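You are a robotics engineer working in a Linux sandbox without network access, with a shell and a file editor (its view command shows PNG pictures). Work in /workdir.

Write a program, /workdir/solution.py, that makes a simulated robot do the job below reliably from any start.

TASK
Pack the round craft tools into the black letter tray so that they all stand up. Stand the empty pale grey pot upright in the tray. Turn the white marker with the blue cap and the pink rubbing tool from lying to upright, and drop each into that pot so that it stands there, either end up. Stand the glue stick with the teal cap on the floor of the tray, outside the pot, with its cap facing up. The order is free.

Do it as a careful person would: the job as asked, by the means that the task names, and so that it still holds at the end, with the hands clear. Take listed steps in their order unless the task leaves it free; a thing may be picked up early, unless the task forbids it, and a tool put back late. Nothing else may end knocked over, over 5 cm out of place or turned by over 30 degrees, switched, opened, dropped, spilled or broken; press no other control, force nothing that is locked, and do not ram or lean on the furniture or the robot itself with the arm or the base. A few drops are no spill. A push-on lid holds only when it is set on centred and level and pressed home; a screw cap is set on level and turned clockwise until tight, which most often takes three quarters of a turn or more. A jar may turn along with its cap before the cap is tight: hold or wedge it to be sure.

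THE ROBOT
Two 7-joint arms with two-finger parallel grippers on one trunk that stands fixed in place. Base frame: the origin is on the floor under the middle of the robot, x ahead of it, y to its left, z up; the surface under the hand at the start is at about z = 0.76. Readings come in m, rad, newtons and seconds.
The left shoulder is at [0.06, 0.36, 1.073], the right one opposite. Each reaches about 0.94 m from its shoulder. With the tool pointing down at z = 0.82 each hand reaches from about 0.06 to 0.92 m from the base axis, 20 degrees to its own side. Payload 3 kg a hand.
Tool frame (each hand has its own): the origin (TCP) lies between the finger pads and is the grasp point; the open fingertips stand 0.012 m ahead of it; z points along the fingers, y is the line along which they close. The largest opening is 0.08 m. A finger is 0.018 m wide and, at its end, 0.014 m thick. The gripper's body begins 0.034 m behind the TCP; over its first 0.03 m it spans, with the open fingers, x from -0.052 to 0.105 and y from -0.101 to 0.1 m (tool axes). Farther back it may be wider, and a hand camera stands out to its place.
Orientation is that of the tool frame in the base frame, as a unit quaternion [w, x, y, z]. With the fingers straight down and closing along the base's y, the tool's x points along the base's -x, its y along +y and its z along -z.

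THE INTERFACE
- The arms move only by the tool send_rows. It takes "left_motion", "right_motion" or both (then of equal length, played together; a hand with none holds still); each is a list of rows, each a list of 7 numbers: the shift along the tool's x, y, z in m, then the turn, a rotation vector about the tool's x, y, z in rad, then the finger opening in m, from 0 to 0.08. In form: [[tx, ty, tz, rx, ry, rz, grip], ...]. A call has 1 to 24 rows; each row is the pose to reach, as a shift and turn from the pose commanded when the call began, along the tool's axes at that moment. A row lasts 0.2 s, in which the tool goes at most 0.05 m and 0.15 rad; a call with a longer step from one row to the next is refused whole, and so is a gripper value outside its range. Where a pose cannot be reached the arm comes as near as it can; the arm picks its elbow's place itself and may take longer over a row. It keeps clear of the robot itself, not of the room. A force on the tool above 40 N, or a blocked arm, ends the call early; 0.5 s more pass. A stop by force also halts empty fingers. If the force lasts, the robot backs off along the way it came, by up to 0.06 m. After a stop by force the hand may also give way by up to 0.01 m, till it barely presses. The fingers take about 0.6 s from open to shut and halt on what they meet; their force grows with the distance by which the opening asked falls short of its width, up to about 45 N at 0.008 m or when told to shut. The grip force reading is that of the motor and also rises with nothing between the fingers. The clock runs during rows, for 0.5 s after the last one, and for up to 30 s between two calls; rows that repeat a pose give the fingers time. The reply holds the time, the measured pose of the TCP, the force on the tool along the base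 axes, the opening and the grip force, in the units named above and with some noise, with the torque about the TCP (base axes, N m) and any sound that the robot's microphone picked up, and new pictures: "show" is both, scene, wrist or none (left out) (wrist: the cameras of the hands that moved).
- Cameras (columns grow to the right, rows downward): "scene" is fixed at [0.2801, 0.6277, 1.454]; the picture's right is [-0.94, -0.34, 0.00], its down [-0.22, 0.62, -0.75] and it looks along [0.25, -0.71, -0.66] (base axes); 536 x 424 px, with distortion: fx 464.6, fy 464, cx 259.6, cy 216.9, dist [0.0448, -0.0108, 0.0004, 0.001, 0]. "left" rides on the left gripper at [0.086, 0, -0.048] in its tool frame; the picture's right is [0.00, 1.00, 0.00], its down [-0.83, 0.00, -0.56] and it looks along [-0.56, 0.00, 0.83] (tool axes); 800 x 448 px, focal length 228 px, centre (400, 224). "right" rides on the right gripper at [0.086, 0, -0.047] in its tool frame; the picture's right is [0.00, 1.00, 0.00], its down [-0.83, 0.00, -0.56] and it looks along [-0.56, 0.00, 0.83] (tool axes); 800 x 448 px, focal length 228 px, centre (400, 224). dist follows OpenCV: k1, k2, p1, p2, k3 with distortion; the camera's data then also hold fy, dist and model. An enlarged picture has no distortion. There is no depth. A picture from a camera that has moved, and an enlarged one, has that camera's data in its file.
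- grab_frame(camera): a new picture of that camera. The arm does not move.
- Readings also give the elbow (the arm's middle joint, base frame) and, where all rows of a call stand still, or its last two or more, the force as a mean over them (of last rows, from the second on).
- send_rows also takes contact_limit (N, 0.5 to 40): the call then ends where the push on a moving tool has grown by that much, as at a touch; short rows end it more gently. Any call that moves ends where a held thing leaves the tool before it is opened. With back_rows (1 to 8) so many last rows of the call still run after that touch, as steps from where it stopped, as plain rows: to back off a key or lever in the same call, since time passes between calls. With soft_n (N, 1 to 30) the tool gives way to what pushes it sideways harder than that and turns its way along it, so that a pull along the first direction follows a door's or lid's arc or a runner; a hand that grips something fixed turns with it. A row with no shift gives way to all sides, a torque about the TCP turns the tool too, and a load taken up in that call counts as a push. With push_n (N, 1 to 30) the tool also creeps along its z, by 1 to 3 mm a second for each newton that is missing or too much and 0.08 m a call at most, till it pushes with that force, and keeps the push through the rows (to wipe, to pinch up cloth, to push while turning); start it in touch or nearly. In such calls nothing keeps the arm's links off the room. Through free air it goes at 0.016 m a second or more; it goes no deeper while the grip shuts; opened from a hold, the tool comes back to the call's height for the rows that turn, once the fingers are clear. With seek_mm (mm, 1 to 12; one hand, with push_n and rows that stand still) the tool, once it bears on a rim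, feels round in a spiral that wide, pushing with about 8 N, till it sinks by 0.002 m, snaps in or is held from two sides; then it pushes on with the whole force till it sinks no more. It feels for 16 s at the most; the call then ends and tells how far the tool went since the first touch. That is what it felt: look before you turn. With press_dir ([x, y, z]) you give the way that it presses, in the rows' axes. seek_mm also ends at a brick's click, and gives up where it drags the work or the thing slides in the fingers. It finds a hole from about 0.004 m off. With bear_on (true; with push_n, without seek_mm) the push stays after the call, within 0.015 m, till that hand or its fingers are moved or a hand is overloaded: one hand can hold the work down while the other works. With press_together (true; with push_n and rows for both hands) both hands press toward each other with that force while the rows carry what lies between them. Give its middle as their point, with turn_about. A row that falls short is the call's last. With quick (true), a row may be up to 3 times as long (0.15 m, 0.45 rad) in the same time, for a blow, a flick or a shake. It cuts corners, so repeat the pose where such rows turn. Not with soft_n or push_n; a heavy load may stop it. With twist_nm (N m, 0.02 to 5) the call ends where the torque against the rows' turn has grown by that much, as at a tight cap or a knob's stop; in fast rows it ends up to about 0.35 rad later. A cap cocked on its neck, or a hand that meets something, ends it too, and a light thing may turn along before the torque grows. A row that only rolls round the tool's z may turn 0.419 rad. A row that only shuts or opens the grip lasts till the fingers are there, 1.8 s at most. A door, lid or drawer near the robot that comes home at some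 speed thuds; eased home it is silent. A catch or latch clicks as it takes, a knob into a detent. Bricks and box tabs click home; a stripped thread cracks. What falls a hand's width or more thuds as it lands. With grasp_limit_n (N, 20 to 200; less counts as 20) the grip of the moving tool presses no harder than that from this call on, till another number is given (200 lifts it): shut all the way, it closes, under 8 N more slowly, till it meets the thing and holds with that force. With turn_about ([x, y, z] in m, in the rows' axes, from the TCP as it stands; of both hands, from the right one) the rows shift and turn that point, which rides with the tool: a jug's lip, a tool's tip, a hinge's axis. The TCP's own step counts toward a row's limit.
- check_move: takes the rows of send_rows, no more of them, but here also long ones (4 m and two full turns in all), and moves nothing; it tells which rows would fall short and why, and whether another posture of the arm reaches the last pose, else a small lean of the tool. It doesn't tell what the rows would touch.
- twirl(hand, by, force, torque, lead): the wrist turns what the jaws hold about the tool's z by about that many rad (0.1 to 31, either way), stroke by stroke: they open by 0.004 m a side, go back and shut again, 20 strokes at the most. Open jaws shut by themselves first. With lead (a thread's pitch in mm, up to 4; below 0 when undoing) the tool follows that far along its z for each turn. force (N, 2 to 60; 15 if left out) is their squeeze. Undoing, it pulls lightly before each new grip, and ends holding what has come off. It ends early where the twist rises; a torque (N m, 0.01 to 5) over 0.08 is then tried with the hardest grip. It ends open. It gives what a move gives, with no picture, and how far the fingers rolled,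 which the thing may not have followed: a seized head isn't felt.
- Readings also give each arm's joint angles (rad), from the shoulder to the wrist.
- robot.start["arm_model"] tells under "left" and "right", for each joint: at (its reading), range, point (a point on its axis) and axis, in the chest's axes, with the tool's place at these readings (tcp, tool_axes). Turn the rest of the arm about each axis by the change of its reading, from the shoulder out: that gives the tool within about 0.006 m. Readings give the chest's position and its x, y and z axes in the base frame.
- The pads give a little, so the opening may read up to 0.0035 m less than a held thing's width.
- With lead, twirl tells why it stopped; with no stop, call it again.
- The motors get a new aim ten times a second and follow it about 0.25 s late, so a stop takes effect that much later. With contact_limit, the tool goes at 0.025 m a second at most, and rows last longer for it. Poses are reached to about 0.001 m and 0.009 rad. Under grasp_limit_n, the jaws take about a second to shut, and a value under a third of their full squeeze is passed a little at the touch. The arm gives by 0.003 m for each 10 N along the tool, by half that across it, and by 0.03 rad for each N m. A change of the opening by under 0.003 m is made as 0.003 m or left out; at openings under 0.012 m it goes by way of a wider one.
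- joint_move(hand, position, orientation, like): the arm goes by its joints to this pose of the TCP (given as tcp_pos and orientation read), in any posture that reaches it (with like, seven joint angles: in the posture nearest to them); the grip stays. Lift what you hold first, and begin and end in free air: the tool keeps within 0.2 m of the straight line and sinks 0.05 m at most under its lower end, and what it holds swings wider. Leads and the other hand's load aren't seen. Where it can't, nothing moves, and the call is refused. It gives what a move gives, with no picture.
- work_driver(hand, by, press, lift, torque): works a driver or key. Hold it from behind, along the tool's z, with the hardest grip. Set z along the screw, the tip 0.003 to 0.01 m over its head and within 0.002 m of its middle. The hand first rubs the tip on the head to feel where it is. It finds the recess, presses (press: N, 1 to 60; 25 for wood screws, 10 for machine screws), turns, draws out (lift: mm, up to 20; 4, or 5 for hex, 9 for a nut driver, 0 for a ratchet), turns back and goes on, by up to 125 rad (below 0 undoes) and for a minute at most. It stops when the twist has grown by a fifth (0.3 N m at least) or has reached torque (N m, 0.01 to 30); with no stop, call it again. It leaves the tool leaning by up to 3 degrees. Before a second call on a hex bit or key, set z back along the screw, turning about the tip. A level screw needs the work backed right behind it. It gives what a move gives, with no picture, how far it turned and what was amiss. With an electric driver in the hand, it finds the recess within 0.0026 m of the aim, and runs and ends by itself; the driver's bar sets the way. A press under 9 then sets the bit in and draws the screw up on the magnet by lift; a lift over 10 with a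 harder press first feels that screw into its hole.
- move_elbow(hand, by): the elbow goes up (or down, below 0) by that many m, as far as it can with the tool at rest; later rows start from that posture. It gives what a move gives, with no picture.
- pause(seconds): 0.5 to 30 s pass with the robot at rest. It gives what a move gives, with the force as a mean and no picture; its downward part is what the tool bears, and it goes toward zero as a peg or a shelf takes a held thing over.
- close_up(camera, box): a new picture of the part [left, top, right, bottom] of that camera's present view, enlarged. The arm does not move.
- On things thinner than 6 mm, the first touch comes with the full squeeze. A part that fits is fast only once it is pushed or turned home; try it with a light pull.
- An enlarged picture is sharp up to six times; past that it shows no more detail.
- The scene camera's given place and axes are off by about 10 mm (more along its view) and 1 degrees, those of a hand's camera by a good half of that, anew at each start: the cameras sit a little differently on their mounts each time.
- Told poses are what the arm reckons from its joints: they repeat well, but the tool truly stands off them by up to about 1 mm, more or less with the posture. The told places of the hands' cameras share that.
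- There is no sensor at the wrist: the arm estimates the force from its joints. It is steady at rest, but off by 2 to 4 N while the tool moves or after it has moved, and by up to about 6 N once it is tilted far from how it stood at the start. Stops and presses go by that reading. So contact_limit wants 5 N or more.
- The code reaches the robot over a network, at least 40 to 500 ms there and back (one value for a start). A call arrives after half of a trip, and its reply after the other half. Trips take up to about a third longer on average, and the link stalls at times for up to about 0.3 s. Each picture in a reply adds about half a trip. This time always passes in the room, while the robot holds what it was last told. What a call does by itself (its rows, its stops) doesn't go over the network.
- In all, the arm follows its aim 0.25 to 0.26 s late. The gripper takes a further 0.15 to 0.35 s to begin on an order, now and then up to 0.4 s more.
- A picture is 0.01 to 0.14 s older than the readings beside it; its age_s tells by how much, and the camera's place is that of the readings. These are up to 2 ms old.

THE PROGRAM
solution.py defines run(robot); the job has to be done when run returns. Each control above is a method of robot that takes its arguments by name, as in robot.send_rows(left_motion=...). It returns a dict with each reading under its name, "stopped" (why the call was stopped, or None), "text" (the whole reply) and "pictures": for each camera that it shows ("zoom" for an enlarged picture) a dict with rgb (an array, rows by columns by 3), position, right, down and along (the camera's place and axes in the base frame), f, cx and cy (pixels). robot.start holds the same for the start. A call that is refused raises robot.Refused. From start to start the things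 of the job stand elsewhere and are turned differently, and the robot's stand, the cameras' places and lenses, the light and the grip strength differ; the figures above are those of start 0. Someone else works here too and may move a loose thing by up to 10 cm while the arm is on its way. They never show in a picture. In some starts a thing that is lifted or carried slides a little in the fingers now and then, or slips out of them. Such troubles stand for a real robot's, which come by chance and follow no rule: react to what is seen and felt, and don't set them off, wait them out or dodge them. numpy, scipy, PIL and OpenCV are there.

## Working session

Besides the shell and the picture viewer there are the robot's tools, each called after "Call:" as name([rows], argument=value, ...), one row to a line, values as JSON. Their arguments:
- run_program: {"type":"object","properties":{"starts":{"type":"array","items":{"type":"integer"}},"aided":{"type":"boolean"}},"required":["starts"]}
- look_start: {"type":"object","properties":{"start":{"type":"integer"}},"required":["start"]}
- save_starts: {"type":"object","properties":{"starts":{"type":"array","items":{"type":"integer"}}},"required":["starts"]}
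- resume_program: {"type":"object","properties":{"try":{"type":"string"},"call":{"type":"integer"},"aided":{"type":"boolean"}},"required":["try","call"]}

Start 0 reads:
clock: 0.0
left_tcp_pos: [0.5459, 0.1743, 1.1394]
left_orientation: [0.0, 0.0, 1.0, 0.0]
left_wrist_force: [0.0, 0.0, 0.0]
left_moment: [0.0, 0.0, 0.0]
left_width: 0.08
left_grip_force: 0.1
left_joint angles: [0.262, -0.124, 0.098, 2.035, 0.012, 1.232, 0.354]
left_elbow: [0.0989, 0.3408, 1.3971]
right_tcp_pos: [0.6129, -0.2295, 1.0865]
right_orientation: [0.001, 0.0, 1.0, 0.0]
right_wrist_force: [0.0, 0.0, 0.0]
right_moment: [0.0, 0.0, 0.0]
right_width: 0.08
right_grip_force: 0.1
right_joint angles: [0.145, 0.049, 0.087, 1.969, -0.005, 1.124, 0.236]
right_elbow: [0.1549, -0.3391, 1.385]
chest position: [-0.0001, 0.0, 1.0729]
chest axes: [[1.0, 0.0, 0.0], [0.0, 1.0, 0.0], [0.0, 0.0, 1.0]]
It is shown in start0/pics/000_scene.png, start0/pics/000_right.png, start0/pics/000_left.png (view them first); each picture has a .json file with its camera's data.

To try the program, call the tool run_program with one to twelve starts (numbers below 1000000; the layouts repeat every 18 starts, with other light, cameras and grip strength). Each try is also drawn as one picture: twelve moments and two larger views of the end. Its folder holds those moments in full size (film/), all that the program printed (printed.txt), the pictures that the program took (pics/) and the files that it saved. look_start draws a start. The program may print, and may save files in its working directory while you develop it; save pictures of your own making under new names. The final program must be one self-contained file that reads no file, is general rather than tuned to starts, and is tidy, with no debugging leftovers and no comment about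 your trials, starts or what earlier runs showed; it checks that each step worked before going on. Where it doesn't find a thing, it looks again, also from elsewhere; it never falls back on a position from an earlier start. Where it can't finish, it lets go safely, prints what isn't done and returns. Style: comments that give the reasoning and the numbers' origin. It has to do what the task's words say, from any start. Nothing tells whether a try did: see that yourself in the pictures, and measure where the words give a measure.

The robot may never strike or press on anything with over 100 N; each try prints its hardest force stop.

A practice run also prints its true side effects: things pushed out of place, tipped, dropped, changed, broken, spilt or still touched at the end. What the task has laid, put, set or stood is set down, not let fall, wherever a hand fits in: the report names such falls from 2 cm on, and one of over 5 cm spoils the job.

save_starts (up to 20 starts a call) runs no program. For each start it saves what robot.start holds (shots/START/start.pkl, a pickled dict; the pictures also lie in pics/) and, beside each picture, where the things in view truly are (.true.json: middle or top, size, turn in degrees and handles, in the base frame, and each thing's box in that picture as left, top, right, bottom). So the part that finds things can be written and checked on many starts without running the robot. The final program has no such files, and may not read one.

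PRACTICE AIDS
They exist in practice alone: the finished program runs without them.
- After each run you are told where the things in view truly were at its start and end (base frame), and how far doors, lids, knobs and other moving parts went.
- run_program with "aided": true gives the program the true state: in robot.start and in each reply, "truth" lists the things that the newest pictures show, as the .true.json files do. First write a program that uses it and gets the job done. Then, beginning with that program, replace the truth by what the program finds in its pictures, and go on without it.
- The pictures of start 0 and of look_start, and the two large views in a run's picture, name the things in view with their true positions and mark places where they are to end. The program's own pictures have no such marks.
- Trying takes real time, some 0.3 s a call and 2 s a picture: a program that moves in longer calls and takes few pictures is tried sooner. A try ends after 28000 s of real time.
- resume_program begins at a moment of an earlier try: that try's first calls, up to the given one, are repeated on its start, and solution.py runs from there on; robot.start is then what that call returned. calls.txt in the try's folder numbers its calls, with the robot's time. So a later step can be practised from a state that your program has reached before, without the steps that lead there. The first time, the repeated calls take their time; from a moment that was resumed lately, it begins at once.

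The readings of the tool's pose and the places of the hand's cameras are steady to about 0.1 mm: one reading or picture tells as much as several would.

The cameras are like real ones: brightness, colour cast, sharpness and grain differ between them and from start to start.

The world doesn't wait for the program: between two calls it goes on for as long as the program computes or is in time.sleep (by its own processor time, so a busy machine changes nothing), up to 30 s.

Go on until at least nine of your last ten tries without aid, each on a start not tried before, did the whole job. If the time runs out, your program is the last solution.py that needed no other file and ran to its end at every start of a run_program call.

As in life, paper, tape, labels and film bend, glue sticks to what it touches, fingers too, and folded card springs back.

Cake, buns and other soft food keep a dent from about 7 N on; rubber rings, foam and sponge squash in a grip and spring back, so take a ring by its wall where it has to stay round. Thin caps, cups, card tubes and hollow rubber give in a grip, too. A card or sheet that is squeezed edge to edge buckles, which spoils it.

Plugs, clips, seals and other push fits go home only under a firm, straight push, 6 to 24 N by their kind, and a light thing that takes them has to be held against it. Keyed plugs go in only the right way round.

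```bash
cd /workdir && ls -laR . | head -50 && cat start0/pics/*.json; nproc; free -g; python3 -c "import cv2, scipy, numpy; print(cv2.__version__, scipy.__version__, numpy.__version__)"
```

```text
.:
total 16
drwxr-xr-x  4 agent agent 4096 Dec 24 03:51 .
drwxr-xr-x 22 root  root  4096 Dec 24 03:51 ..
drwxr-xr-x  2 agent agent 4096 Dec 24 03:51 pics
drwxr-xr-x  3 agent agent 4096 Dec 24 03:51 start0

./pics:
total 8
drwxr-xr-x 2 agent agent 4096 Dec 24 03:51 .
drwxr-xr-x 4 agent agent 4096 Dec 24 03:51 ..

./start0:
total 12
drwxr-xr-x 3 agent agent 4096 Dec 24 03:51 .
drwxr-xr-x 4 agent agent 4096 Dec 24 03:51 ..
drwxr-xr-x 2 agent agent 4096 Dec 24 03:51 pics

./start0/pics:
total 1388
drwxr-xr-x 2 agent agent   4096 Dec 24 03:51 .
drwxr-xr-x 3 agent agent   4096 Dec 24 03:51 ..
-rw-r--r-- 1 agent agent    195 Jan  1  1970 000_left.json
-rw-r--r-- 1 agent agent 564416 Jan  1  1970 000_left.png
-rw-r--r-- 1 agent agent    196 Jan  1  1970 000_right.json
-rw-r--r-- 1 agent agent 482589 Jan  1  1970 000_right.png
-rw-r--r-- 1 agent agent    274 Jan  1  1970 000_scene.json
-rw-r--r-- 1 agent agent 351143 Jan  1  1970 000_scene.png
{"position": [0.4607, 0.174, 1.1867], "right": [-0.0008, 1.0, 0.0013], "down": [0.8277, -0.0001, 0.5612], "along": [0.5613, 0.0015, -0.8277], "f": 227.5, "cx": 400.0, "cy": 224.0, "age_s": 0.089}{"position": [0.5259, -0.2296, 1.1334], "right": [-0.0019, 1.0, 0.0018], "down": [0.8266, 0.0006, 0.5628], "along": [0.5628, 0.0025, -0.8266], "f": 227.5, "cx": 400.0, "cy": 224.0, "age_s": 0.088}{"position": [0.2801, 0.6277, 1.454], "right": [-0.9411, -0.3381, 0.0], "down": [-0.2228, 0.6202, -0.7521], "along": [0.2543, -0.7078, -0.659], "f": 464.6, "cx": 259.6, "cy": 216.9, "fy": 464.0, "dist": [0.0448, -0.0108, 0.0004, 0.001, 0], "model": "radial", "age_s":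 0.091}2
               total        used        free      shared  buff/cache   available
Mem:               3           0           3           0           0           3
Swap:              0           0           0
4.12.0 1.16.1 2.3.5
```

View /workdir/start0/pics/000_scene.png

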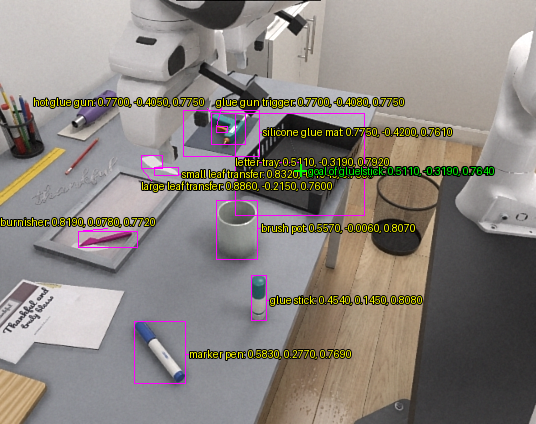

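View /workdir/start0/pics/000_right.png

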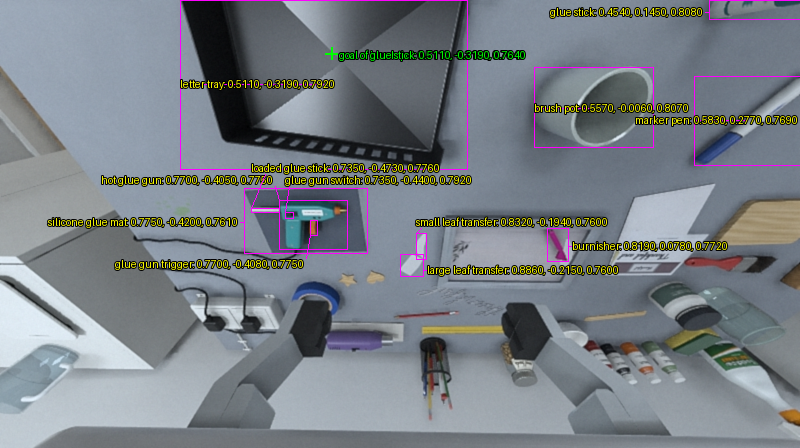

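View /workdir/start0/pics/000_left.png

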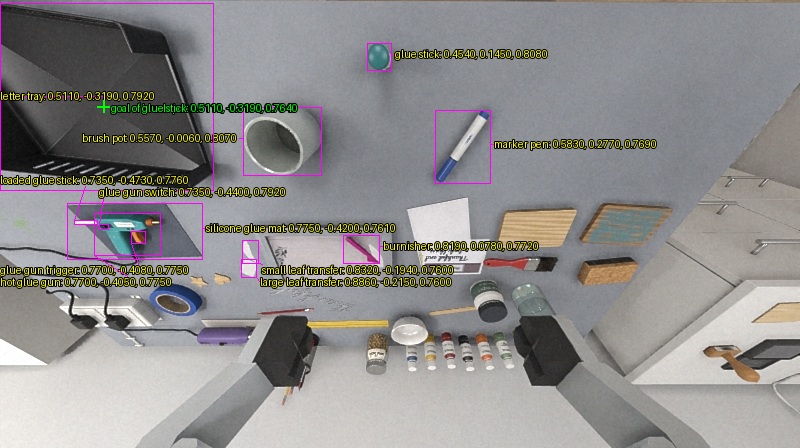

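Call:
save_starts(starts=[0,1,2,3,4,5,6,7,8,9,10,11,12,13,14,15,16,17])

```text
shots/0: start.pkl, pics/000_scene.true.json, pics/000_right.true.json, pics/000_left.true.json
shots/1: start.pkl, pics/000_scene.true.json, pics/000_right.true.json, pics/000_left.true.json
shots/2: start.pkl, pics/000_scene.true.json, pics/000_right.true.json, pics/000_left.true.json
shots/3: start.pkl, pics/000_scene.true.json, pics/000_right.true.json, pics/000_left.true.json
shots/4: start.pkl, pics/000_scene.true.json, pics/000_right.true.json, pics/000_left.true.json
shots/5: start.pkl, pics/000_scene.true.json, pics/000_right.true.json, pics/000_left.true.json
shots/6: start.pkl, pics/000_scene.true.json, pics/000_right.true.json, pics/000_left.true.json
shots/7: start.pkl, pics/000_scene.true.json, pics/000_right.true.json, pics/000_left.true.json
shots/8: start.pkl, pics/000_scene.true.json, pics/000_right.true.json, pics/000_left.true.json
shots/9: start.pkl, pics/000_scene.true.json, pics/000_right.true.json, pics/000_left.true.json
shots/10: start.pkl, pics/000_scene.true.json, pics/000_right.true.json, pics/000_left.true.json
shots/11: start.pkl, pics/000_scene.true.json, pics/000_right.true.json, pics/000_left.true.json
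shots/12: start.pkl, pics/000_scene.true.json, pics/000_right.true.json, pics/000_left.true.json
shots/13: start.pkl, pics/000_scene.true.json, pics/000_right.true.json, pics/000_left.true.json
shots/14: start.pkl, pics/000_scene.true.json, pics/000_right.true.json, pics/000_left.true.json
shots/15: start.pkl, pics/000_scene.true.json, pics/000_right.true.json, pics/000_left.true.json
shots/16: start.pkl, pics/000_scene.true.json, pics/000_right.true.json, pics/000_left.true.json
shots/17: start.pkl, pics/000_scene.true.json, pics/000_right.true.json, pics/000_left.true.json
```

```bash
cd /workdir && ls -R shots/0; cat shots/0/pics/000_left.true.json; echo; cat shots/0/pics/000_scene.true.json; python3 -c "
import pickle
d=pickle.load(open('shots/0/start.pkl','rb'))
for k,v in d.items():
    if k=='pictures':
        for c,p in v.items(): print(c,{a:(b if a!='rgb' else (b.shape,b.dtype)) for a,b in p.items()})
    else: print(k,repr(v))
"
```

```text
shots/0:
pics
start.pkl

shots/0/pics:
000_left.json
000_left.png
000_left.true.json
000_right.json
000_right.png
000_right.true.json
000_scene.json
000_scene.png
000_scene.true.json
{"time_s": 0.0, "things": [{"name": "brush pot", "centre": [0.557, -0.006, 0.807], "size": [0.08, 0.08, 0.095], "yaw": -121.0, "tilt": 0, "foot_top_z": [0.76, 0.855], "box": [243, 107, 321, 175]}, {"name": "tray", "top": [0.511, -0.319, 0.764], "size": [0.205, 0.285], "yaw": 173.0}, {"name": "marker pen", "centre": [0.583, 0.277, 0.769], "size": [0.135, 0.02, 0.018], "yaw": -29.0, "tilt": 0, "foot_top_z": [0.76, 0.778], "box": [435, 110, 490, 183]}, {"name": "burnisher", "centre": [0.819, 0.078, 0.772], "size": [0.12, 0.021, 0.01], "yaw": -140.0, "tilt": 3, "foot_top_z": [0.764, 0.78], "box": [343, 235, 379, 263]}, {"name": "glue stick", "centre":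 [0.454, 0.145, 0.808], "size": [0.025, 0.024, 0.097], "yaw": -3.0, "tilt": 0, "foot_top_z": [0.76, 0.857], "box": [367, 43, 391, 70]}, {"name": "letter tray", "centre": [0.511, -0.319, 0.792], "size": [0.22, 0.3, 0.065], "yaw": 173.0, "tilt": 0, "foot_top_z": [0.76, 0.825], "box": [0, 3, 213, 190]}, {"name": "glue gun switch", "centre": [0.735, -0.44, 0.792], "handles": [[0.735, -0.44, 0.794]], "moves": "slides", "axis": [0.0, 1.0, 0.0], "now": 0.0, "shut_open": [0.0, 0.008], "box": [99, 224, 108, 229]}, {"name": "glue gun trigger", "centre": [0.77, -0.408, 0.775], "handles": [[0.773, -0.405, 0.775]], "moves": "slides", "axis": [0.0, -1.0, 0.0], "now": -0.0, "shut_open": [0.0, 0.012], "box": [131, 231, 145, 243]}, {"name": "small leaf transfer", "centre": [0.832, -0.194, 0.76], "corners": [[0.867, -0.187, 0.76], [0.868, -0.186, 0.76], [0.796, -0.188, 0.76], [0.796, -0.191, 0.76]], "top_z": 0.76, "own_corners": [[0.796, -0.188, 0.76], [0.819, -0.205, 0.76], [0.846, -0.204, 0.76], [0.868, -0.186, 0.76]], "lies_open": 1.0, "box": [242, 240, 258, 263]}, {"name": "hot glue gun", "centre": [0.77, -0.405, 0.775], "size": [0.131, 0.103, 0.027], "yaw": -90.0, "tilt": 1, "foot_top_z": [0.761, 0.789], "box": [94, 213, 160, 255]}, {"name": "silicone glue mat", "centre": [0.775, -0.42, 0.761], "size": [0.21, 0.15, 0.002], "yaw": -88.0, "tilt": 0, "foot_top_z": [0.76, 0.762], "box": [67, 203, 202, 259]}, {"name": "loaded glue stick", "centre": [0.735, -0.473, 0.776], "moves": "slides", "axis": [0.0, 1.0, 0.0], "now": 0.0, "shut_open": [0.0, 0.05], "box": [74, 220, 97, 224]}, {"name": "large leaf transfer", "centre": [0.886, -0.215, 0.76], "corners": [[0.921, -0.216, 0.76], [0.869, -0.19, 0.76], [0.854, -0.215, 0.76], [0.901, -0.242, 0.76]], "top_z": 0.76, "own_corners": [[0.869, -0.19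, 0.76], [0.854, -0.215, 0.76], [0.901, -0.242, 0.76], [0.921, -0.216, 0.76]], "lies_open": 1.0, "box": [241, 259, 256, 277]}]}
{"time_s": 0.0, "things": [{"name": "brush pot", "centre": [0.557, -0.006, 0.807], "size": [0.08, 0.08, 0.095], "yaw": -121.0, "tilt": 0, "foot_top_z": [0.76, 0.855], "box": [216, 200, 257, 259]}, {"name": "tray", "top": [0.511, -0.319, 0.764], "size": [0.205, 0.285], "yaw": 173.0}, {"name": "marker pen", "centre": [0.583, 0.277, 0.769], "size": [0.135, 0.02, 0.018], "yaw": -29.0, "tilt": 0, "foot_top_z": [0.76, 0.778], "box": [134, 321, 185, 383]}, {"name": "burnisher", "centre": [0.819, 0.078, 0.772], "size": [0.12, 0.021, 0.01], "yaw": -140.0, "tilt": 3, "foot_top_z": [0.764, 0.78], "box": [78, 231, 137, 247]}, {"name": "glue stick", "centre": [0.454, 0.145, 0.808], "size": [0.025, 0.024, 0.097], "yaw": -3.0, "tilt": 0, "foot_top_z": [0.76, 0.857], "box": [251, 275, 266, 320]}, {"name": "letter tray", "centre": [0.511, -0.319, 0.792], "size": [0.22, 0.3, 0.065], "yaw": 173.0, "tilt": 0, "foot_top_z": [0.76, 0.825], "box": [235, 113, 364, 215]}, {"name": "glue gun switch", "centre": [0.735, -0.44, 0.792], "handles": [[0.735, -0.44, 0.794]], "moves": "slides", "axis": [0.0, 1.0, 0.0], "now": 0.0, "shut_open": [0.0, 0.008]}, {"name": "glue gun trigger", "centre": [0.77, -0.408, 0.775], "handles": [[0.773, -0.405, 0.775]], "moves": "slides", "axis": [0.0, -1.0, 0.0], "now": -0.0, "shut_open": [0.0, 0.012], "box": [216, 126, 227, 132]}, {"name": "small leaf transfer", "centre": [0.832, -0.194, 0.76], "corners": [[0.867, -0.187, 0.76], [0.868, -0.186, 0.76], [0.796, -0.188, 0.76], [0.796, -0.191, 0.76]], "top_z": 0.76, "own_corners": [[0.796, -0.188, 0.76], [0.819, -0.205, 0.76], [0.846, -0.204, 0.76], [0.868, -0.186, 0.76]], "lies_open": 1.0, "box":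 [154, 167, 178, 175]}, {"name": "hot glue gun", "centre": [0.77, -0.405, 0.775], "size": [0.131, 0.103, 0.027], "yaw": -90.0, "tilt": 1, "foot_top_z": [0.761, 0.789], "box": [211, 113, 245, 144]}, {"name": "silicone glue mat", "centre": [0.775, -0.42, 0.761], "size": [0.21, 0.15, 0.002], "yaw": -88.0, "tilt": 0, "foot_top_z": [0.76, 0.762], "box": [183, 110, 259, 156]}, {"name": "loaded glue stick", "centre": [0.735, -0.473, 0.776], "moves": "slides", "axis": [0.0, 1.0, 0.0], "now": 0.0, "shut_open": [0.0, 0.05]}, {"name": "large leaf transfer", "centre": [0.886, -0.215, 0.76], "corners": [[0.921, -0.216, 0.76], [0.869, -0.19, 0.76], [0.854, -0.215, 0.76], [0.901, -0.242, 0.76]], "top_z": 0.76, "own_corners": [[0.869, -0.19, 0.76], [0.854, -0.215, 0.76], [0.901, -0.242, 0.76], [0.921, -0.216, 0.76]], "lies_open": 1.0, "box": [141, 155, 162, 168]}]}stopped None
text 'clock: 0.0\nleft_tcp_pos: [0.5459, 0.1743, 1.1394]\nleft_orientation: [0.0, 0.0, 1.0, 0.0]\nleft_wrist_force: [0.0, 0.0, 0.0]\nleft_moment: [0.0, 0.0, 0.0]\nleft_width: 0.08\nleft_grip_force: 0.1\nleft_joint angles: [0.262, -0.124, 0.098, 2.035, 0.012, 1.232, 0.354]\nleft_elbow: [0.0989, 0.3408, 1.3971]\nright_tcp_pos: [0.6129, -0.2295, 1.0865]\nright_orientation: [0.001, 0.0, 1.0, 0.0]\nright_wrist_force: [0.0, 0.0, 0.0]\nright_moment: [0.0, 0.0, 0.0]\nright_width: 0.08\nright_grip_force: 0.1\nright_joint angles: [0.145, 0.049, 0.087, 1.969, -0.005, 1.124, 0.236]\nright_elbow: [0.1549, -0.3391, 1.385]\nchest position: [-0.0001, 0.0, 1.0729]\nchest axes: [[1.0, 0.0, 0.0], [0.0, 1.0, 0.0], [0.0, 0.0, 1.0]]'
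clock 0.0
left_tcp_pos [0.5459, 0.1743, 1.1394]
left_orientation [0.0, 0.0, 1.0, 0.0]
left_wrist_force [0.0, 0.0, 0.0]
left_moment [0.0, 0.0, 0.0]
left_width 0.08
left_grip_force 0.1
left_joint angles [0.262, -0.124, 0.098, 2.035, 0.012, 1.232, 0.354]
left_elbow [0.0989, 0.3408, 1.3971]
right_tcp_pos [0.6129, -0.2295, 1.0865]
right_orientation [0.001, 0.0, 1.0, 0.0]
right_wrist_force [0.0, 0.0, 0.0]
right_moment [0.0, 0.0, 0.0]
right_width 0.08
right_grip_force 0.1
right_joint angles [0.145, 0.049, 0.087, 1.969, -0.005, 1.124, 0.236]
right_elbow [0.1549, -0.3391, 1.385]
chest position [-0.0001, 0.0, 1.0729]
chest axes [[1.0, 0.0, 0.0], [0.0, 1.0, 0.0], [0.0, 0.0, 1.0]]
scene {'position': array([0.2801, 0.6277, 1.454 ]), 'right': array([-0.9411, -0.3381,  0.    ]), 'down': array([-0.2228,  0.6202, -0.7521]), 'along': array([ 0.2543, -0.7078, -0.659 ]), 'f': 464.6, 'cx': 259.6, 'cy': 216.9, 'fy': 464.0, 'dist': array([ 0.0448, -0.0108,  0.0004,  0.001 ,  0.    ]), 'model': 'radial', 'age_s': 0.091, 'rgb': ((424, 536, 3), dtype('uint8'))}
right {'position': array([ 0.5259, -0.2296,  1.1334]), 'right': array([-0.0019,  1.    ,  0.0018]), 'down': array([8.266e-01, 6.000e-04, 5.628e-01]), 'along': array([ 0.5628,  0.0025, -0.8266]), 'f': 227.5, 'cx': 400.0, 'cy': 224.0, 'age_s': 0.088, 'rgb': ((448, 800, 3), dtype('uint8'))}
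left {'position': array([0.4607, 0.174 , 1.1867]), 'right': array([-8.0e-04,  1.0e+00,  1.3e-03]), 'down': array([ 8.277e-01, -1.000e-04,  5.612e-01]), 'along': array([ 0.5613,  0.0015, -0.8277]), 'f': 227.5, 'cx': 400.0, 'cy': 224.0, 'age_s': 0.089, 'rgb': ((448, 800, 3), dtype('uint8'))}
arm_model {'left': {'at': [0.26197, -0.12427, 0.09809, 2.03436, 0.01257, 1.23185, 0.3543], 'range': [[-2.86234, 2.86234], [-1.72788, 1.72788], [-2.86234, 2.86234], [0.10472, 3.03687], [-2.86234, 2.86234], [-0.57596, 3.12414], [-3.64774, 2.07694]], 'point': [[0.06, 0.36, 0.0], [0.06, 0.36, 0.0], [0.0222, 0.3701, 0.3136], [0.0988, 0.3412, 0.3237], [0.4637, 0.2049, 0.2735], [0.4637, 0.2049, 0.2735], [0.5461, 0.1743, 0.1664]], 'axis': [[0.0, 0.0, -1.0], [0.2589, 0.9659, 0.0], [0.1197, -0.0321, -0.9923], [0.3515, 0.9361, 0.0121], [-0.884, 0.3277, 0.3334], [0.3476, 0.9376, 0.0002], [0.0008, -0.0005, 1.0]], 'slides': [False, False, False, False, False, False, False], 'tcp': [0.546, 0.1744, 0.0664], 'tool_axes': [[-1.0, 0.0007, 0.0008], [0.0007, 1.0, 0.0005], [-0.0008, 0.0005, -1.0]]}, 'right': {'at': [0.14556, 0.04904, 0.08744, 1.96803, -0.00436, 1.12329, 0.23492], 'range': [[-2.86234, 2.86234], [-1.72788, 1.72788], [-2.86234, 2.86234], [0.10472, 3.03687], [-2.86234, 2.86234], [-0.57596, 3.12414], [-3.64774, 2.07694]], 'point': [[0.06, -0.36, 0.0], [0.06, -0.36, 0.0], [0.0753, -0.3578, 0.3156], [0.1555, -0.3387, 0.3116], [0.5271, -0.2501, 0.2203], [0.5271, -0.2501, 0.2203], [0.6128, -0.2296, 0.1135]], 'axis': [[0.0, 0.0, 1.0], [-0.1451, 0.9894, 0.0], [0.0484, 0.0071, 0.9988], [-0.2309, 0.973, 0.0043], [0.8773, 0.2101, -0.4315], [-0.2327, 0.9725, 0.0003], [0.0013, 0.0006, -1.0]], 'slides': [False, False, False, False, False, False, False], 'tcp': [0.6129, -0.2295, 0.0135], 'tool_axes': [[-1.0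, 0.0, -0.0013], [0.0, 1.0, 0.0006], [0.0013, 0.0006, -1.0]]}}
```

```bash
cd /workdir && cat > summ.py <<'E'
import json,pickle,sys,glob,os
for s in sorted(int(os.path.basename(p)) for p in glob.glob('shots/*')):
    T={}
    for c in ['scene','left','right']:
        for t in json.load(open(f'shots/{s}/pics/000_{c}.true.json'))['things']: T[t['name']]=t
    d=pickle.load(open(f'shots/{s}/start.pkl','rb'))
    print('---',s,d['left_tcp_pos'],d['right_tcp_pos'],d['chest position'],d['pictures']['scene']['position'], d['left_orientation'])
    for n in ['brush pot','marker pen','burnisher','glue stick','letter tray']:
        t=T.get(n)
        if t: print('  ',n,t['centre'],t['size'],t['yaw'],t['tilt'],t['foot_top_z'])
        else: print('  ',n,None)
    print('   others',[k for k in T if k not in ['brush pot','marker pen','burnisher','glue stick','letter tray']])
E
python3 summ.py
python3 -c "
import pickle,cv2,numpy as np
for cam,cols in [('scene',3),('left',2),('right',2)]:
  ims=[]
  for s in range(18):
    d=pickle.load(open(f'shots/{s}/start.pkl','rb'))
    im=d['pictures'][cam]['rgb'][:,:,::-1].copy()
    cv2.putText(im,str(s),(5,25),0,0.9,(0,0,255),2)
    ims.append(im)
  n=9 if cam=='scene' else 6
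  for k in range(0,18,n):
    g=ims[k:k+n]
    cv2.imwrite(f'/tmp/{cam}_{k}.png',np.vstack([np.hstack(g[i:i+cols]) for i in range(0,n,cols)]))
"
```

```text
--- 0 [0.5459, 0.1743, 1.1394] [0.6129, -0.2295, 1.0865] [-0.0001, 0.0, 1.0729] [0.2801 0.6277 1.454 ] [0.0, 0.0, 1.0, 0.0]
   brush pot [0.557, -0.006, 0.807] [0.08, 0.08, 0.095] -121.0 0 [0.76, 0.855]
   marker pen [0.583, 0.277, 0.769] [0.135, 0.02, 0.018] -29.0 0 [0.76, 0.778]
   burnisher [0.819, 0.078, 0.772] [0.12, 0.021, 0.01] -140.0 3 [0.764, 0.78]
   glue stick [0.454, 0.145, 0.808] [0.025, 0.024, 0.097] -3.0 0 [0.76, 0.857]
   letter tray [0.511, -0.319, 0.792] [0.22, 0.3, 0.065] 173.0 0 [0.76, 0.825]
   others ['tray', 'glue gun switch', 'glue gun trigger', 'small leaf transfer', 'hot glue gun', 'silicone glue mat', 'loaded glue stick', 'large leaf transfer']
--- 1 [0.4766, 0.0871, 1.1527] [0.4991, -0.3421, 1.1224] [0.0001, -0.0001, 1.0731] [ 0.6997 -0.9412  1.53  ] [-0.001, 0.0, 1.0, 0.0]
   brush pot [0.547, -0.004, 0.807] [0.08, 0.08, 0.095] -162.0 0 [0.76, 0.855]
   marker pen [0.456, 0.202, 0.769] [0.135, 0.02, 0.018] -38.0 0 [0.76, 0.778]
   burnisher [0.769, 0.078, 0.772] [0.12, 0.021, 0.01] -140.0 3 [0.764, 0.78]
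   glue stick [0.416, 0.067, 0.808] [0.025, 0.024, 0.097] 47.0 0 [0.76, 0.857]
   letter tray [0.462, -0.496, 0.792] [0.22, 0.3, 0.065] -13.0 0 [0.76, 0.825]
   others ['tray', 'hot glue gun', 'loaded glue stick', 'glue gun trigger', 'silicone glue mat']
--- 2 [0.482, 0.2477, 1.0672] [0.5542, -0.1545, 1.1453] [-0.0001, 0.0, 1.073] [1.0745 0.3028 1.6045] [0.0, 0.0, 1.0, 0.0]
   brush pot [0.526, -0.001, 0.807] [0.08, 0.08, 0.095] -177.0 0 [0.76, 0.855]
   marker pen [0.532, 0.335, 0.769] [0.135, 0.02, 0.018] 162.0 0 [0.76, 0.778]
   burnisher [0.769, 0.078, 0.772] [0.12, 0.021, 0.01] -140.0 3 [0.764, 0.78]
   glue stick [0.565, 0.14, 0.808] [0.025, 0.024, 0.097] -40.0 0 [0.76, 0.857]
   letter tray [0.491, -0.283, 0.792] [0.22, 0.3, 0.065] 2.0 0 [0.76, 0.825]
   others ['tray', 'white backing board', 'spent backing paper', 'bare wood plaque', 'printout', 'small leaf transfer']
--- 3 [0.5652, 0.2148, 1.1138] [0.5337, -0.1752, 1.0717] [0.0001, -0.0001, 1.0731] [ 0.9769 -0.3898  1.7595] [0.001, 0.0, 1.0, 0.0]
   brush pot [0.465, 0.043, 0.807] [0.08, 0.08, 0.095] 100.0 0 [0.76, 0.855]
   marker pen [0.431, 0.364, 0.769] [0.135, 0.02, 0.018] 50.0 0 [0.76, 0.778]
   burnisher [0.769, 0.078, 0.772] [0.12, 0.021, 0.01] -140.0 3 [0.764, 0.78]
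   glue stick [0.381, 0.12, 0.808] [0.025, 0.024, 0.097] 152.0 0 [0.76, 0.857]
   letter tray [0.445, -0.373, 0.792] [0.22, 0.3, 0.065] -165.0 0 [0.76, 0.825]
   others ['tray', 'white backing board', 'small leaf transfer', 'spent backing paper', 'glue gun switch', 'glue gun trigger', 'hot glue gun', 'olive sprig transfer', 'printout', 'large leaf transfer', 'silicone glue mat']
--- 4 [0.5325, 0.2463, 1.1504] [0.5418, -0.1752, 1.0888] [0.0, -0.0, 1.0728] [ 1.0819 -0.2973  1.7408] [0.0, 0.001, 1.0, 0.0]
   brush pot [0.536, 0.164, 0.807] [0.08, 0.08, 0.095] 91.0 0 [0.76, 0.855]
   marker pen [0.575, 0.277, 0.769] [0.135, 0.02, 0.018] 132.0 0 [0.76, 0.778]
   burnisher [0.819, 0.028, 0.772] [0.12, 0.021, 0.01] -140.0 3 [0.764, 0.78]
   glue stick [0.498, -0.045, 0.808] [0.025, 0.024, 0.097] -81.0 0 [0.76, 0.857]
   letter tray [0.496, -0.41, 0.792] [0.22, 0.3, 0.065] 17.0 0 [0.76, 0.825]
   others ['tray', 'small leaf transfer']
--- 5 [0.5277, 0.1742, 1.1311] [0.5617, -0.2412, 1.069] [-0.0, 0.0001, 1.0729] [0.8537 0.4754 1.4547] [0.0, 0.0, 1.0, 0.0]
   brush pot [0.589, 0.035, 0.807] [0.08, 0.08, 0.095] -164.0 0 [0.76, 0.855]
   marker pen [0.392, 0.038, 0.769] [0.135, 0.02, 0.018] -113.0 0 [0.76, 0.778]
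   burnisher [0.769, 0.078, 0.772] [0.12, 0.021, 0.01] -140.0 3 [0.764, 0.78]
   glue stick [0.505, 0.017, 0.808] [0.025, 0.024, 0.097] -97.0 0 [0.76, 0.857]
   letter tray [0.456, -0.209, 0.792] [0.22, 0.3, 0.065] 92.0 0 [0.76, 0.825]
   others ['tray', 'glue gun switch', 'glue gun trigger', 'hot glue gun', 'small leaf transfer', 'silicone glue mat', 'loaded glue stick', 'large leaf transfer', 'white backing board', 'spent backing paper', 'wooden heart']
--- 6 [0.5706, 0.2902, 1.0982] [0.5963, -0.2071, 1.1477] [-0.0, 0.0002, 1.0729] [1.0118 0.4511 1.5137] [0.0, 0.0, 1.0, 0.0]
   brush pot [0.485, 0.033, 0.807] [0.08, 0.08, 0.095] -106.0 0 [0.76, 0.855]
   marker pen [0.432, 0.294, 0.769] [0.135, 0.02, 0.018] -64.0 0 [0.76, 0.778]
   burnisher [0.719, 0.128, 0.772] [0.12, 0.021, 0.01] -140.0 3 [0.764, 0.78]
   glue stick [0.307, 0.055, 0.808] [0.025, 0.024, 0.097] -90.0 0 [0.76, 0.857]
   letter tray None
   others ['tray', 'white backing board', 'spent backing paper', 'printout', 'olive sprig transfer', 'glue gun switch', 'glue gun trigger', 'hot glue gun', 'bare wood plaque', 'small leaf transfer', 'lid', 'silicone glue mat']
--- 7 [0.4953, 0.1862, 1.1202] [0.5615, -0.3105, 1.137] [-0.0002, 0.0, 1.0729] [0.1727 0.6099 1.3995] [0.0, 0.0, 1.0, 0.0]
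   brush pot [0.452, -0.089, 0.807] [0.08, 0.08, 0.095] -64.0 0 [0.76, 0.855]
   marker pen [0.494, 0.239, 0.769] [0.135, 0.02, 0.018] -55.0 0 [0.76, 0.778]
   burnisher [0.769, 0.028, 0.772] [0.12, 0.021, 0.01] -140.0 3 [0.764, 0.78]
   glue stick [0.49, 0.069, 0.808] [0.025, 0.024, 0.097] -53.0 0 [0.76, 0.857]
   letter tray [0.468, -0.356, 0.792] [0.22, 0.3, 0.065] -172.0 0 [0.76, 0.825]
   others ['tray', 'glue gun switch', 'glue gun trigger', 'hot glue gun', 'white backing board', 'loaded glue stick', 'silicone glue mat', 'small leaf transfer', 'spent backing paper']
--- 8 [0.5275, 0.2362, 1.0951] [0.5765, -0.2942, 1.1422] [0.0001, 0.0, 1.0729] [ 0.0568 -0.6559  1.4861] [-0.001, 0.0, 1.0, -0.001]
   brush pot [0.569, 0.142, 0.807] [0.08, 0.08, 0.095] 8.0 0 [0.76, 0.855]
   marker pen [0.513, 0.295, 0.769] [0.135, 0.02, 0.018] -114.0 0 [0.76, 0.778]
   burnisher [0.769, 0.078, 0.772] [0.12, 0.021, 0.01] -140.0 3 [0.764, 0.78]
   glue stick [0.412, -0.142, 0.808] [0.025, 0.024, 0.097] 20.0 0 [0.76, 0.857]
   letter tray [0.474, -0.325, 0.792] [0.22, 0.3, 0.065] 103.0 0 [0.76, 0.825]
   others ['tray', 'white backing board', 'glue gun switch', 'spent backing paper', 'hot glue gun', 'glue gun trigger', 'loaded glue stick', 'silicone glue mat', 'printout', 'olive sprig transfer', 'bare wood plaque']
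--- 9 [0.6317, 0.0944, 1.1635] [0.4648, -0.339, 1.1425] [0.0001, 0.0001, 1.073] [0.5848 0.4417 1.5922] [0.0, 0.0, 1.0, 0.0]
   brush pot [0.399, -0.061, 0.807] [0.08, 0.08, 0.095] 40.0 0 [0.76, 0.855]
   marker pen [0.449, 0.042, 0.769] [0.135, 0.02, 0.018] 161.0 0 [0.76, 0.778]
   burnisher [0.769, 0.028, 0.772] [0.12, 0.021, 0.01] -140.0 3 [0.764, 0.78]
   glue stick [0.368, 0.128, 0.808] [0.025, 0.024, 0.097] 58.0 0 [0.76, 0.857]
   letter tray [0.449, -0.316, 0.792] [0.22, 0.3, 0.065] 90.0 0 [0.76, 0.825]
   others ['tray', 'spent backing paper', 'olive sprig transfer', 'white backing board', 'glue gun switch']
--- 10 [0.5524, 0.2697, 1.1113] [0.6047, -0.2772, 1.1515] [-0.0002, 0.0001, 1.0731] [1.0112 0.0868 1.6226] [0.001, -0.001, 1.0, 0.0]
   brush pot [0.442, 0.016, 0.807] [0.08, 0.08, 0.095] -3.0 0 [0.76, 0.855]
   marker pen [0.463, 0.132, 0.769] [0.135, 0.02, 0.018] -8.0 0 [0.76, 0.778]
   burnisher [0.769, 0.078, 0.772] [0.12, 0.021, 0.01] -140.0 3 [0.764, 0.78]
   glue stick [0.366, 0.057, 0.808] [0.025, 0.024, 0.097] 60.0 0 [0.76, 0.857]
   letter tray [0.45, -0.269, 0.792] [0.22, 0.3, 0.065] 8.0 0 [0.76, 0.825]
   others ['tray', 'white backing board', 'glue gun switch', 'spent backing paper', 'glue gun trigger', 'hot glue gun', 'printout', 'bare wood plaque', 'loaded glue stick', 'silicone glue mat', 'small leaf transfer']
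--- 11 [0.5163, 0.2223, 1.0757] [0.5363, -0.1954, 1.0851] [-0.0, -0.0001, 1.073] [ 0.744  -0.7761  1.4048] [0.0, 0.001, 1.0, 0.001]
   brush pot [0.63, 0.012, 0.807] [0.08, 0.08, 0.095] 176.0 0 [0.76, 0.855]
   marker pen [0.574, 0.181, 0.769] [0.135, 0.02, 0.018] -140.0 0 [0.76, 0.778]
   burnisher [0.819, 0.128, 0.772] [0.12, 0.021, 0.01] -140.0 3 [0.764, 0.78]
   glue stick [0.487, 0.008, 0.808] [0.025, 0.024, 0.097] -75.0 0 [0.76, 0.857]
   letter tray [0.523, -0.246, 0.792] [0.22, 0.3, 0.065] -30.0 0 [0.76, 0.825]
   others ['tray', 'glue gun switch', 'hot glue gun', 'glue gun trigger', 'white backing board', 'loaded glue stick', 'spent backing paper', 'silicone glue mat', 'small leaf transfer']
--- 12 [0.5347, 0.2597, 1.1197] [0.5251, -0.2052, 1.1109] [0.0002, 0.0, 1.0731] [ 1.0862 -0.4659  1.6461] [0.0, 0.0, 1.0, 0.0]
   brush pot [0.551, 0.157, 0.807] [0.08, 0.08, 0.095] 32.0 0 [0.76, 0.855]
   marker pen [0.445, 0.32, 0.769] [0.135, 0.02, 0.018] 67.0 0 [0.76, 0.778]
   burnisher [0.819, 0.078, 0.772] [0.12, 0.021, 0.01] -140.0 3 [0.764, 0.78]
   glue stick [0.416, 0.066, 0.808] [0.025, 0.024, 0.097] 23.0 0 [0.76, 0.857]
   letter tray [0.522, -0.381, 0.792] [0.22, 0.3, 0.065] -178.0 0 [0.76, 0.825]
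   others ['tray', 'white backing board', 'glue gun switch']
--- 13 [0.4976, 0.2018, 1.0785] [0.4926, -0.2699, 1.1087] [-0.0001, -0.0, 1.073] [0.9942 0.512  1.8564] [0.0, 0.0, 1.0, 0.0]
   brush pot [0.599, -0.004, 0.807] [0.08, 0.08, 0.095] -153.0 0 [0.76, 0.855]
   marker pen [0.468, 0.039, 0.769] [0.135, 0.02, 0.018] -69.0 0 [0.76, 0.778]
   burnisher [0.769, 0.078, 0.772] [0.12, 0.021, 0.01] -140.0 3 [0.764, 0.78]
   glue stick [0.375, 0.031, 0.808] [0.025, 0.024, 0.097] 44.0 0 [0.76, 0.857]
   letter tray [0.476, -0.262, 0.792] [0.22, 0.3, 0.065] -25.0 0 [0.76, 0.825]
   others ['tray', 'white backing board', 'glue gun switch', 'spent backing paper', 'hot glue gun', 'glue gun trigger', 'loaded glue stick', 'olive sprig transfer', 'silicone glue mat', 'printout']
--- 14 [0.4903, 0.2086, 1.0713] [0.6325, -0.234, 1.1442] [-0.0, 0.0, 1.073] [ 0.6118 -0.7876  1.4304] [-0.001, 0.001, 1.0, 0.0]
   brush pot [0.548, 0.026, 0.807] [0.08, 0.08, 0.095] -123.0 0 [0.76, 0.855]
   marker pen [0.505, 0.37, 0.769] [0.135, 0.02, 0.018] -175.0 0 [0.76, 0.778]
   burnisher [0.769, 0.128, 0.772] [0.12, 0.021, 0.01] -140.0 3 [0.764, 0.78]
   glue stick [0.577, 0.144, 0.808] [0.025, 0.024, 0.097] -30.0 0 [0.76, 0.857]
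   letter tray [0.53, -0.273, 0.792] [0.22, 0.3, 0.065] -180.0 0 [0.76, 0.825]
   others ['tray', 'glue gun switch', 'glue gun trigger', 'hot glue gun', 'white backing board', 'spent backing paper', 'silicone glue mat', 'loaded glue stick', 'small leaf transfer', 'olive sprig transfer', 'large leaf transfer']
--- 15 [0.6329, 0.1469, 1.0901] [0.5746, -0.3204, 1.1081] [0.0001, 0.0001, 1.073] [0.954  0.1986 1.6848] [0.0, 0.0, 1.0, 0.0]
   brush pot [0.597, -0.047, 0.807] [0.08, 0.08, 0.095] -129.0 0 [0.76, 0.855]
   marker pen [0.477, 0.297, 0.769] [0.135, 0.02, 0.018] 0.0 0 [0.76, 0.778]
   burnisher [0.769, 0.078, 0.772] [0.12, 0.021, 0.01] -140.0 3 [0.764, 0.78]
   glue stick [0.462, -0.164, 0.808] [0.025, 0.024, 0.097] -79.0 0 [0.76, 0.857]
   letter tray [0.476, -0.318, 0.792] [0.22, 0.3, 0.065] -95.0 0 [0.76, 0.825]
   others ['tray', 'glue gun switch', 'spent backing paper', 'olive sprig transfer', 'white backing board', 'hot glue gun', 'glue gun trigger', 'loaded glue stick', 'silicone glue mat', 'framed sign', 'printout']
--- 16 [0.4986, 0.3128, 1.1312] [0.6692, -0.169, 1.1152] [0.0002, -0.0001, 1.0729] [ 1.025  -0.6009  1.5481] [0.0, 0.001, 1.0, 0.0]
   brush pot [0.629, 0.143, 0.807] [0.08, 0.08, 0.095] 140.0 0 [0.76, 0.855]
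   marker pen [0.53, 0.4, 0.769] [0.135, 0.02, 0.018] -56.0 0 [0.76, 0.778]
   burnisher [0.819, 0.128, 0.772] [0.12, 0.021, 0.01] -140.0 3 [0.764, 0.78]
   glue stick [0.544, 0.063, 0.808] [0.025, 0.024, 0.097] 86.0 0 [0.76, 0.857]
   letter tray [0.524, -0.311, 0.792] [0.22, 0.3, 0.065] 179.0 0 [0.76, 0.825]
   others ['tray', 'small leaf transfer', 'glue gun switch', 'glue gun trigger', 'hot glue gun', 'large leaf transfer', 'silicone glue mat', 'loaded glue stick', 'wooden heart', 'framed sign']
--- 17 [0.4967, 0.2201, 1.0769] [0.5694, -0.2151, 1.1703] [-0.0002, 0.0001, 1.073] [ 0.2875 -0.7457  1.4731] [0.0, 0.0, 1.0, 0.0]
   brush pot [0.432, -0.023, 0.807] [0.08, 0.08, 0.095] -91.0 0 [0.76, 0.855]
   marker pen [0.383, 0.197, 0.769] [0.135, 0.02, 0.018] 120.0 0 [0.76, 0.778]
   burnisher [0.719, 0.078, 0.772] [0.12, 0.021, 0.01] -140.0 3 [0.764, 0.78]
   glue stick [0.511, 0.121, 0.808] [0.025, 0.024, 0.097] -16.0 0 [0.76, 0.857]
   letter tray [0.39, -0.269, 0.792] [0.22, 0.3, 0.065] -8.0 0 [0.76, 0.825]
   others ['tray', 'white backing board', 'spent backing paper', 'olive sprig transfer', 'printout', 'bare wood plaque', 'small leaf transfer', 'glue gun switch']
```

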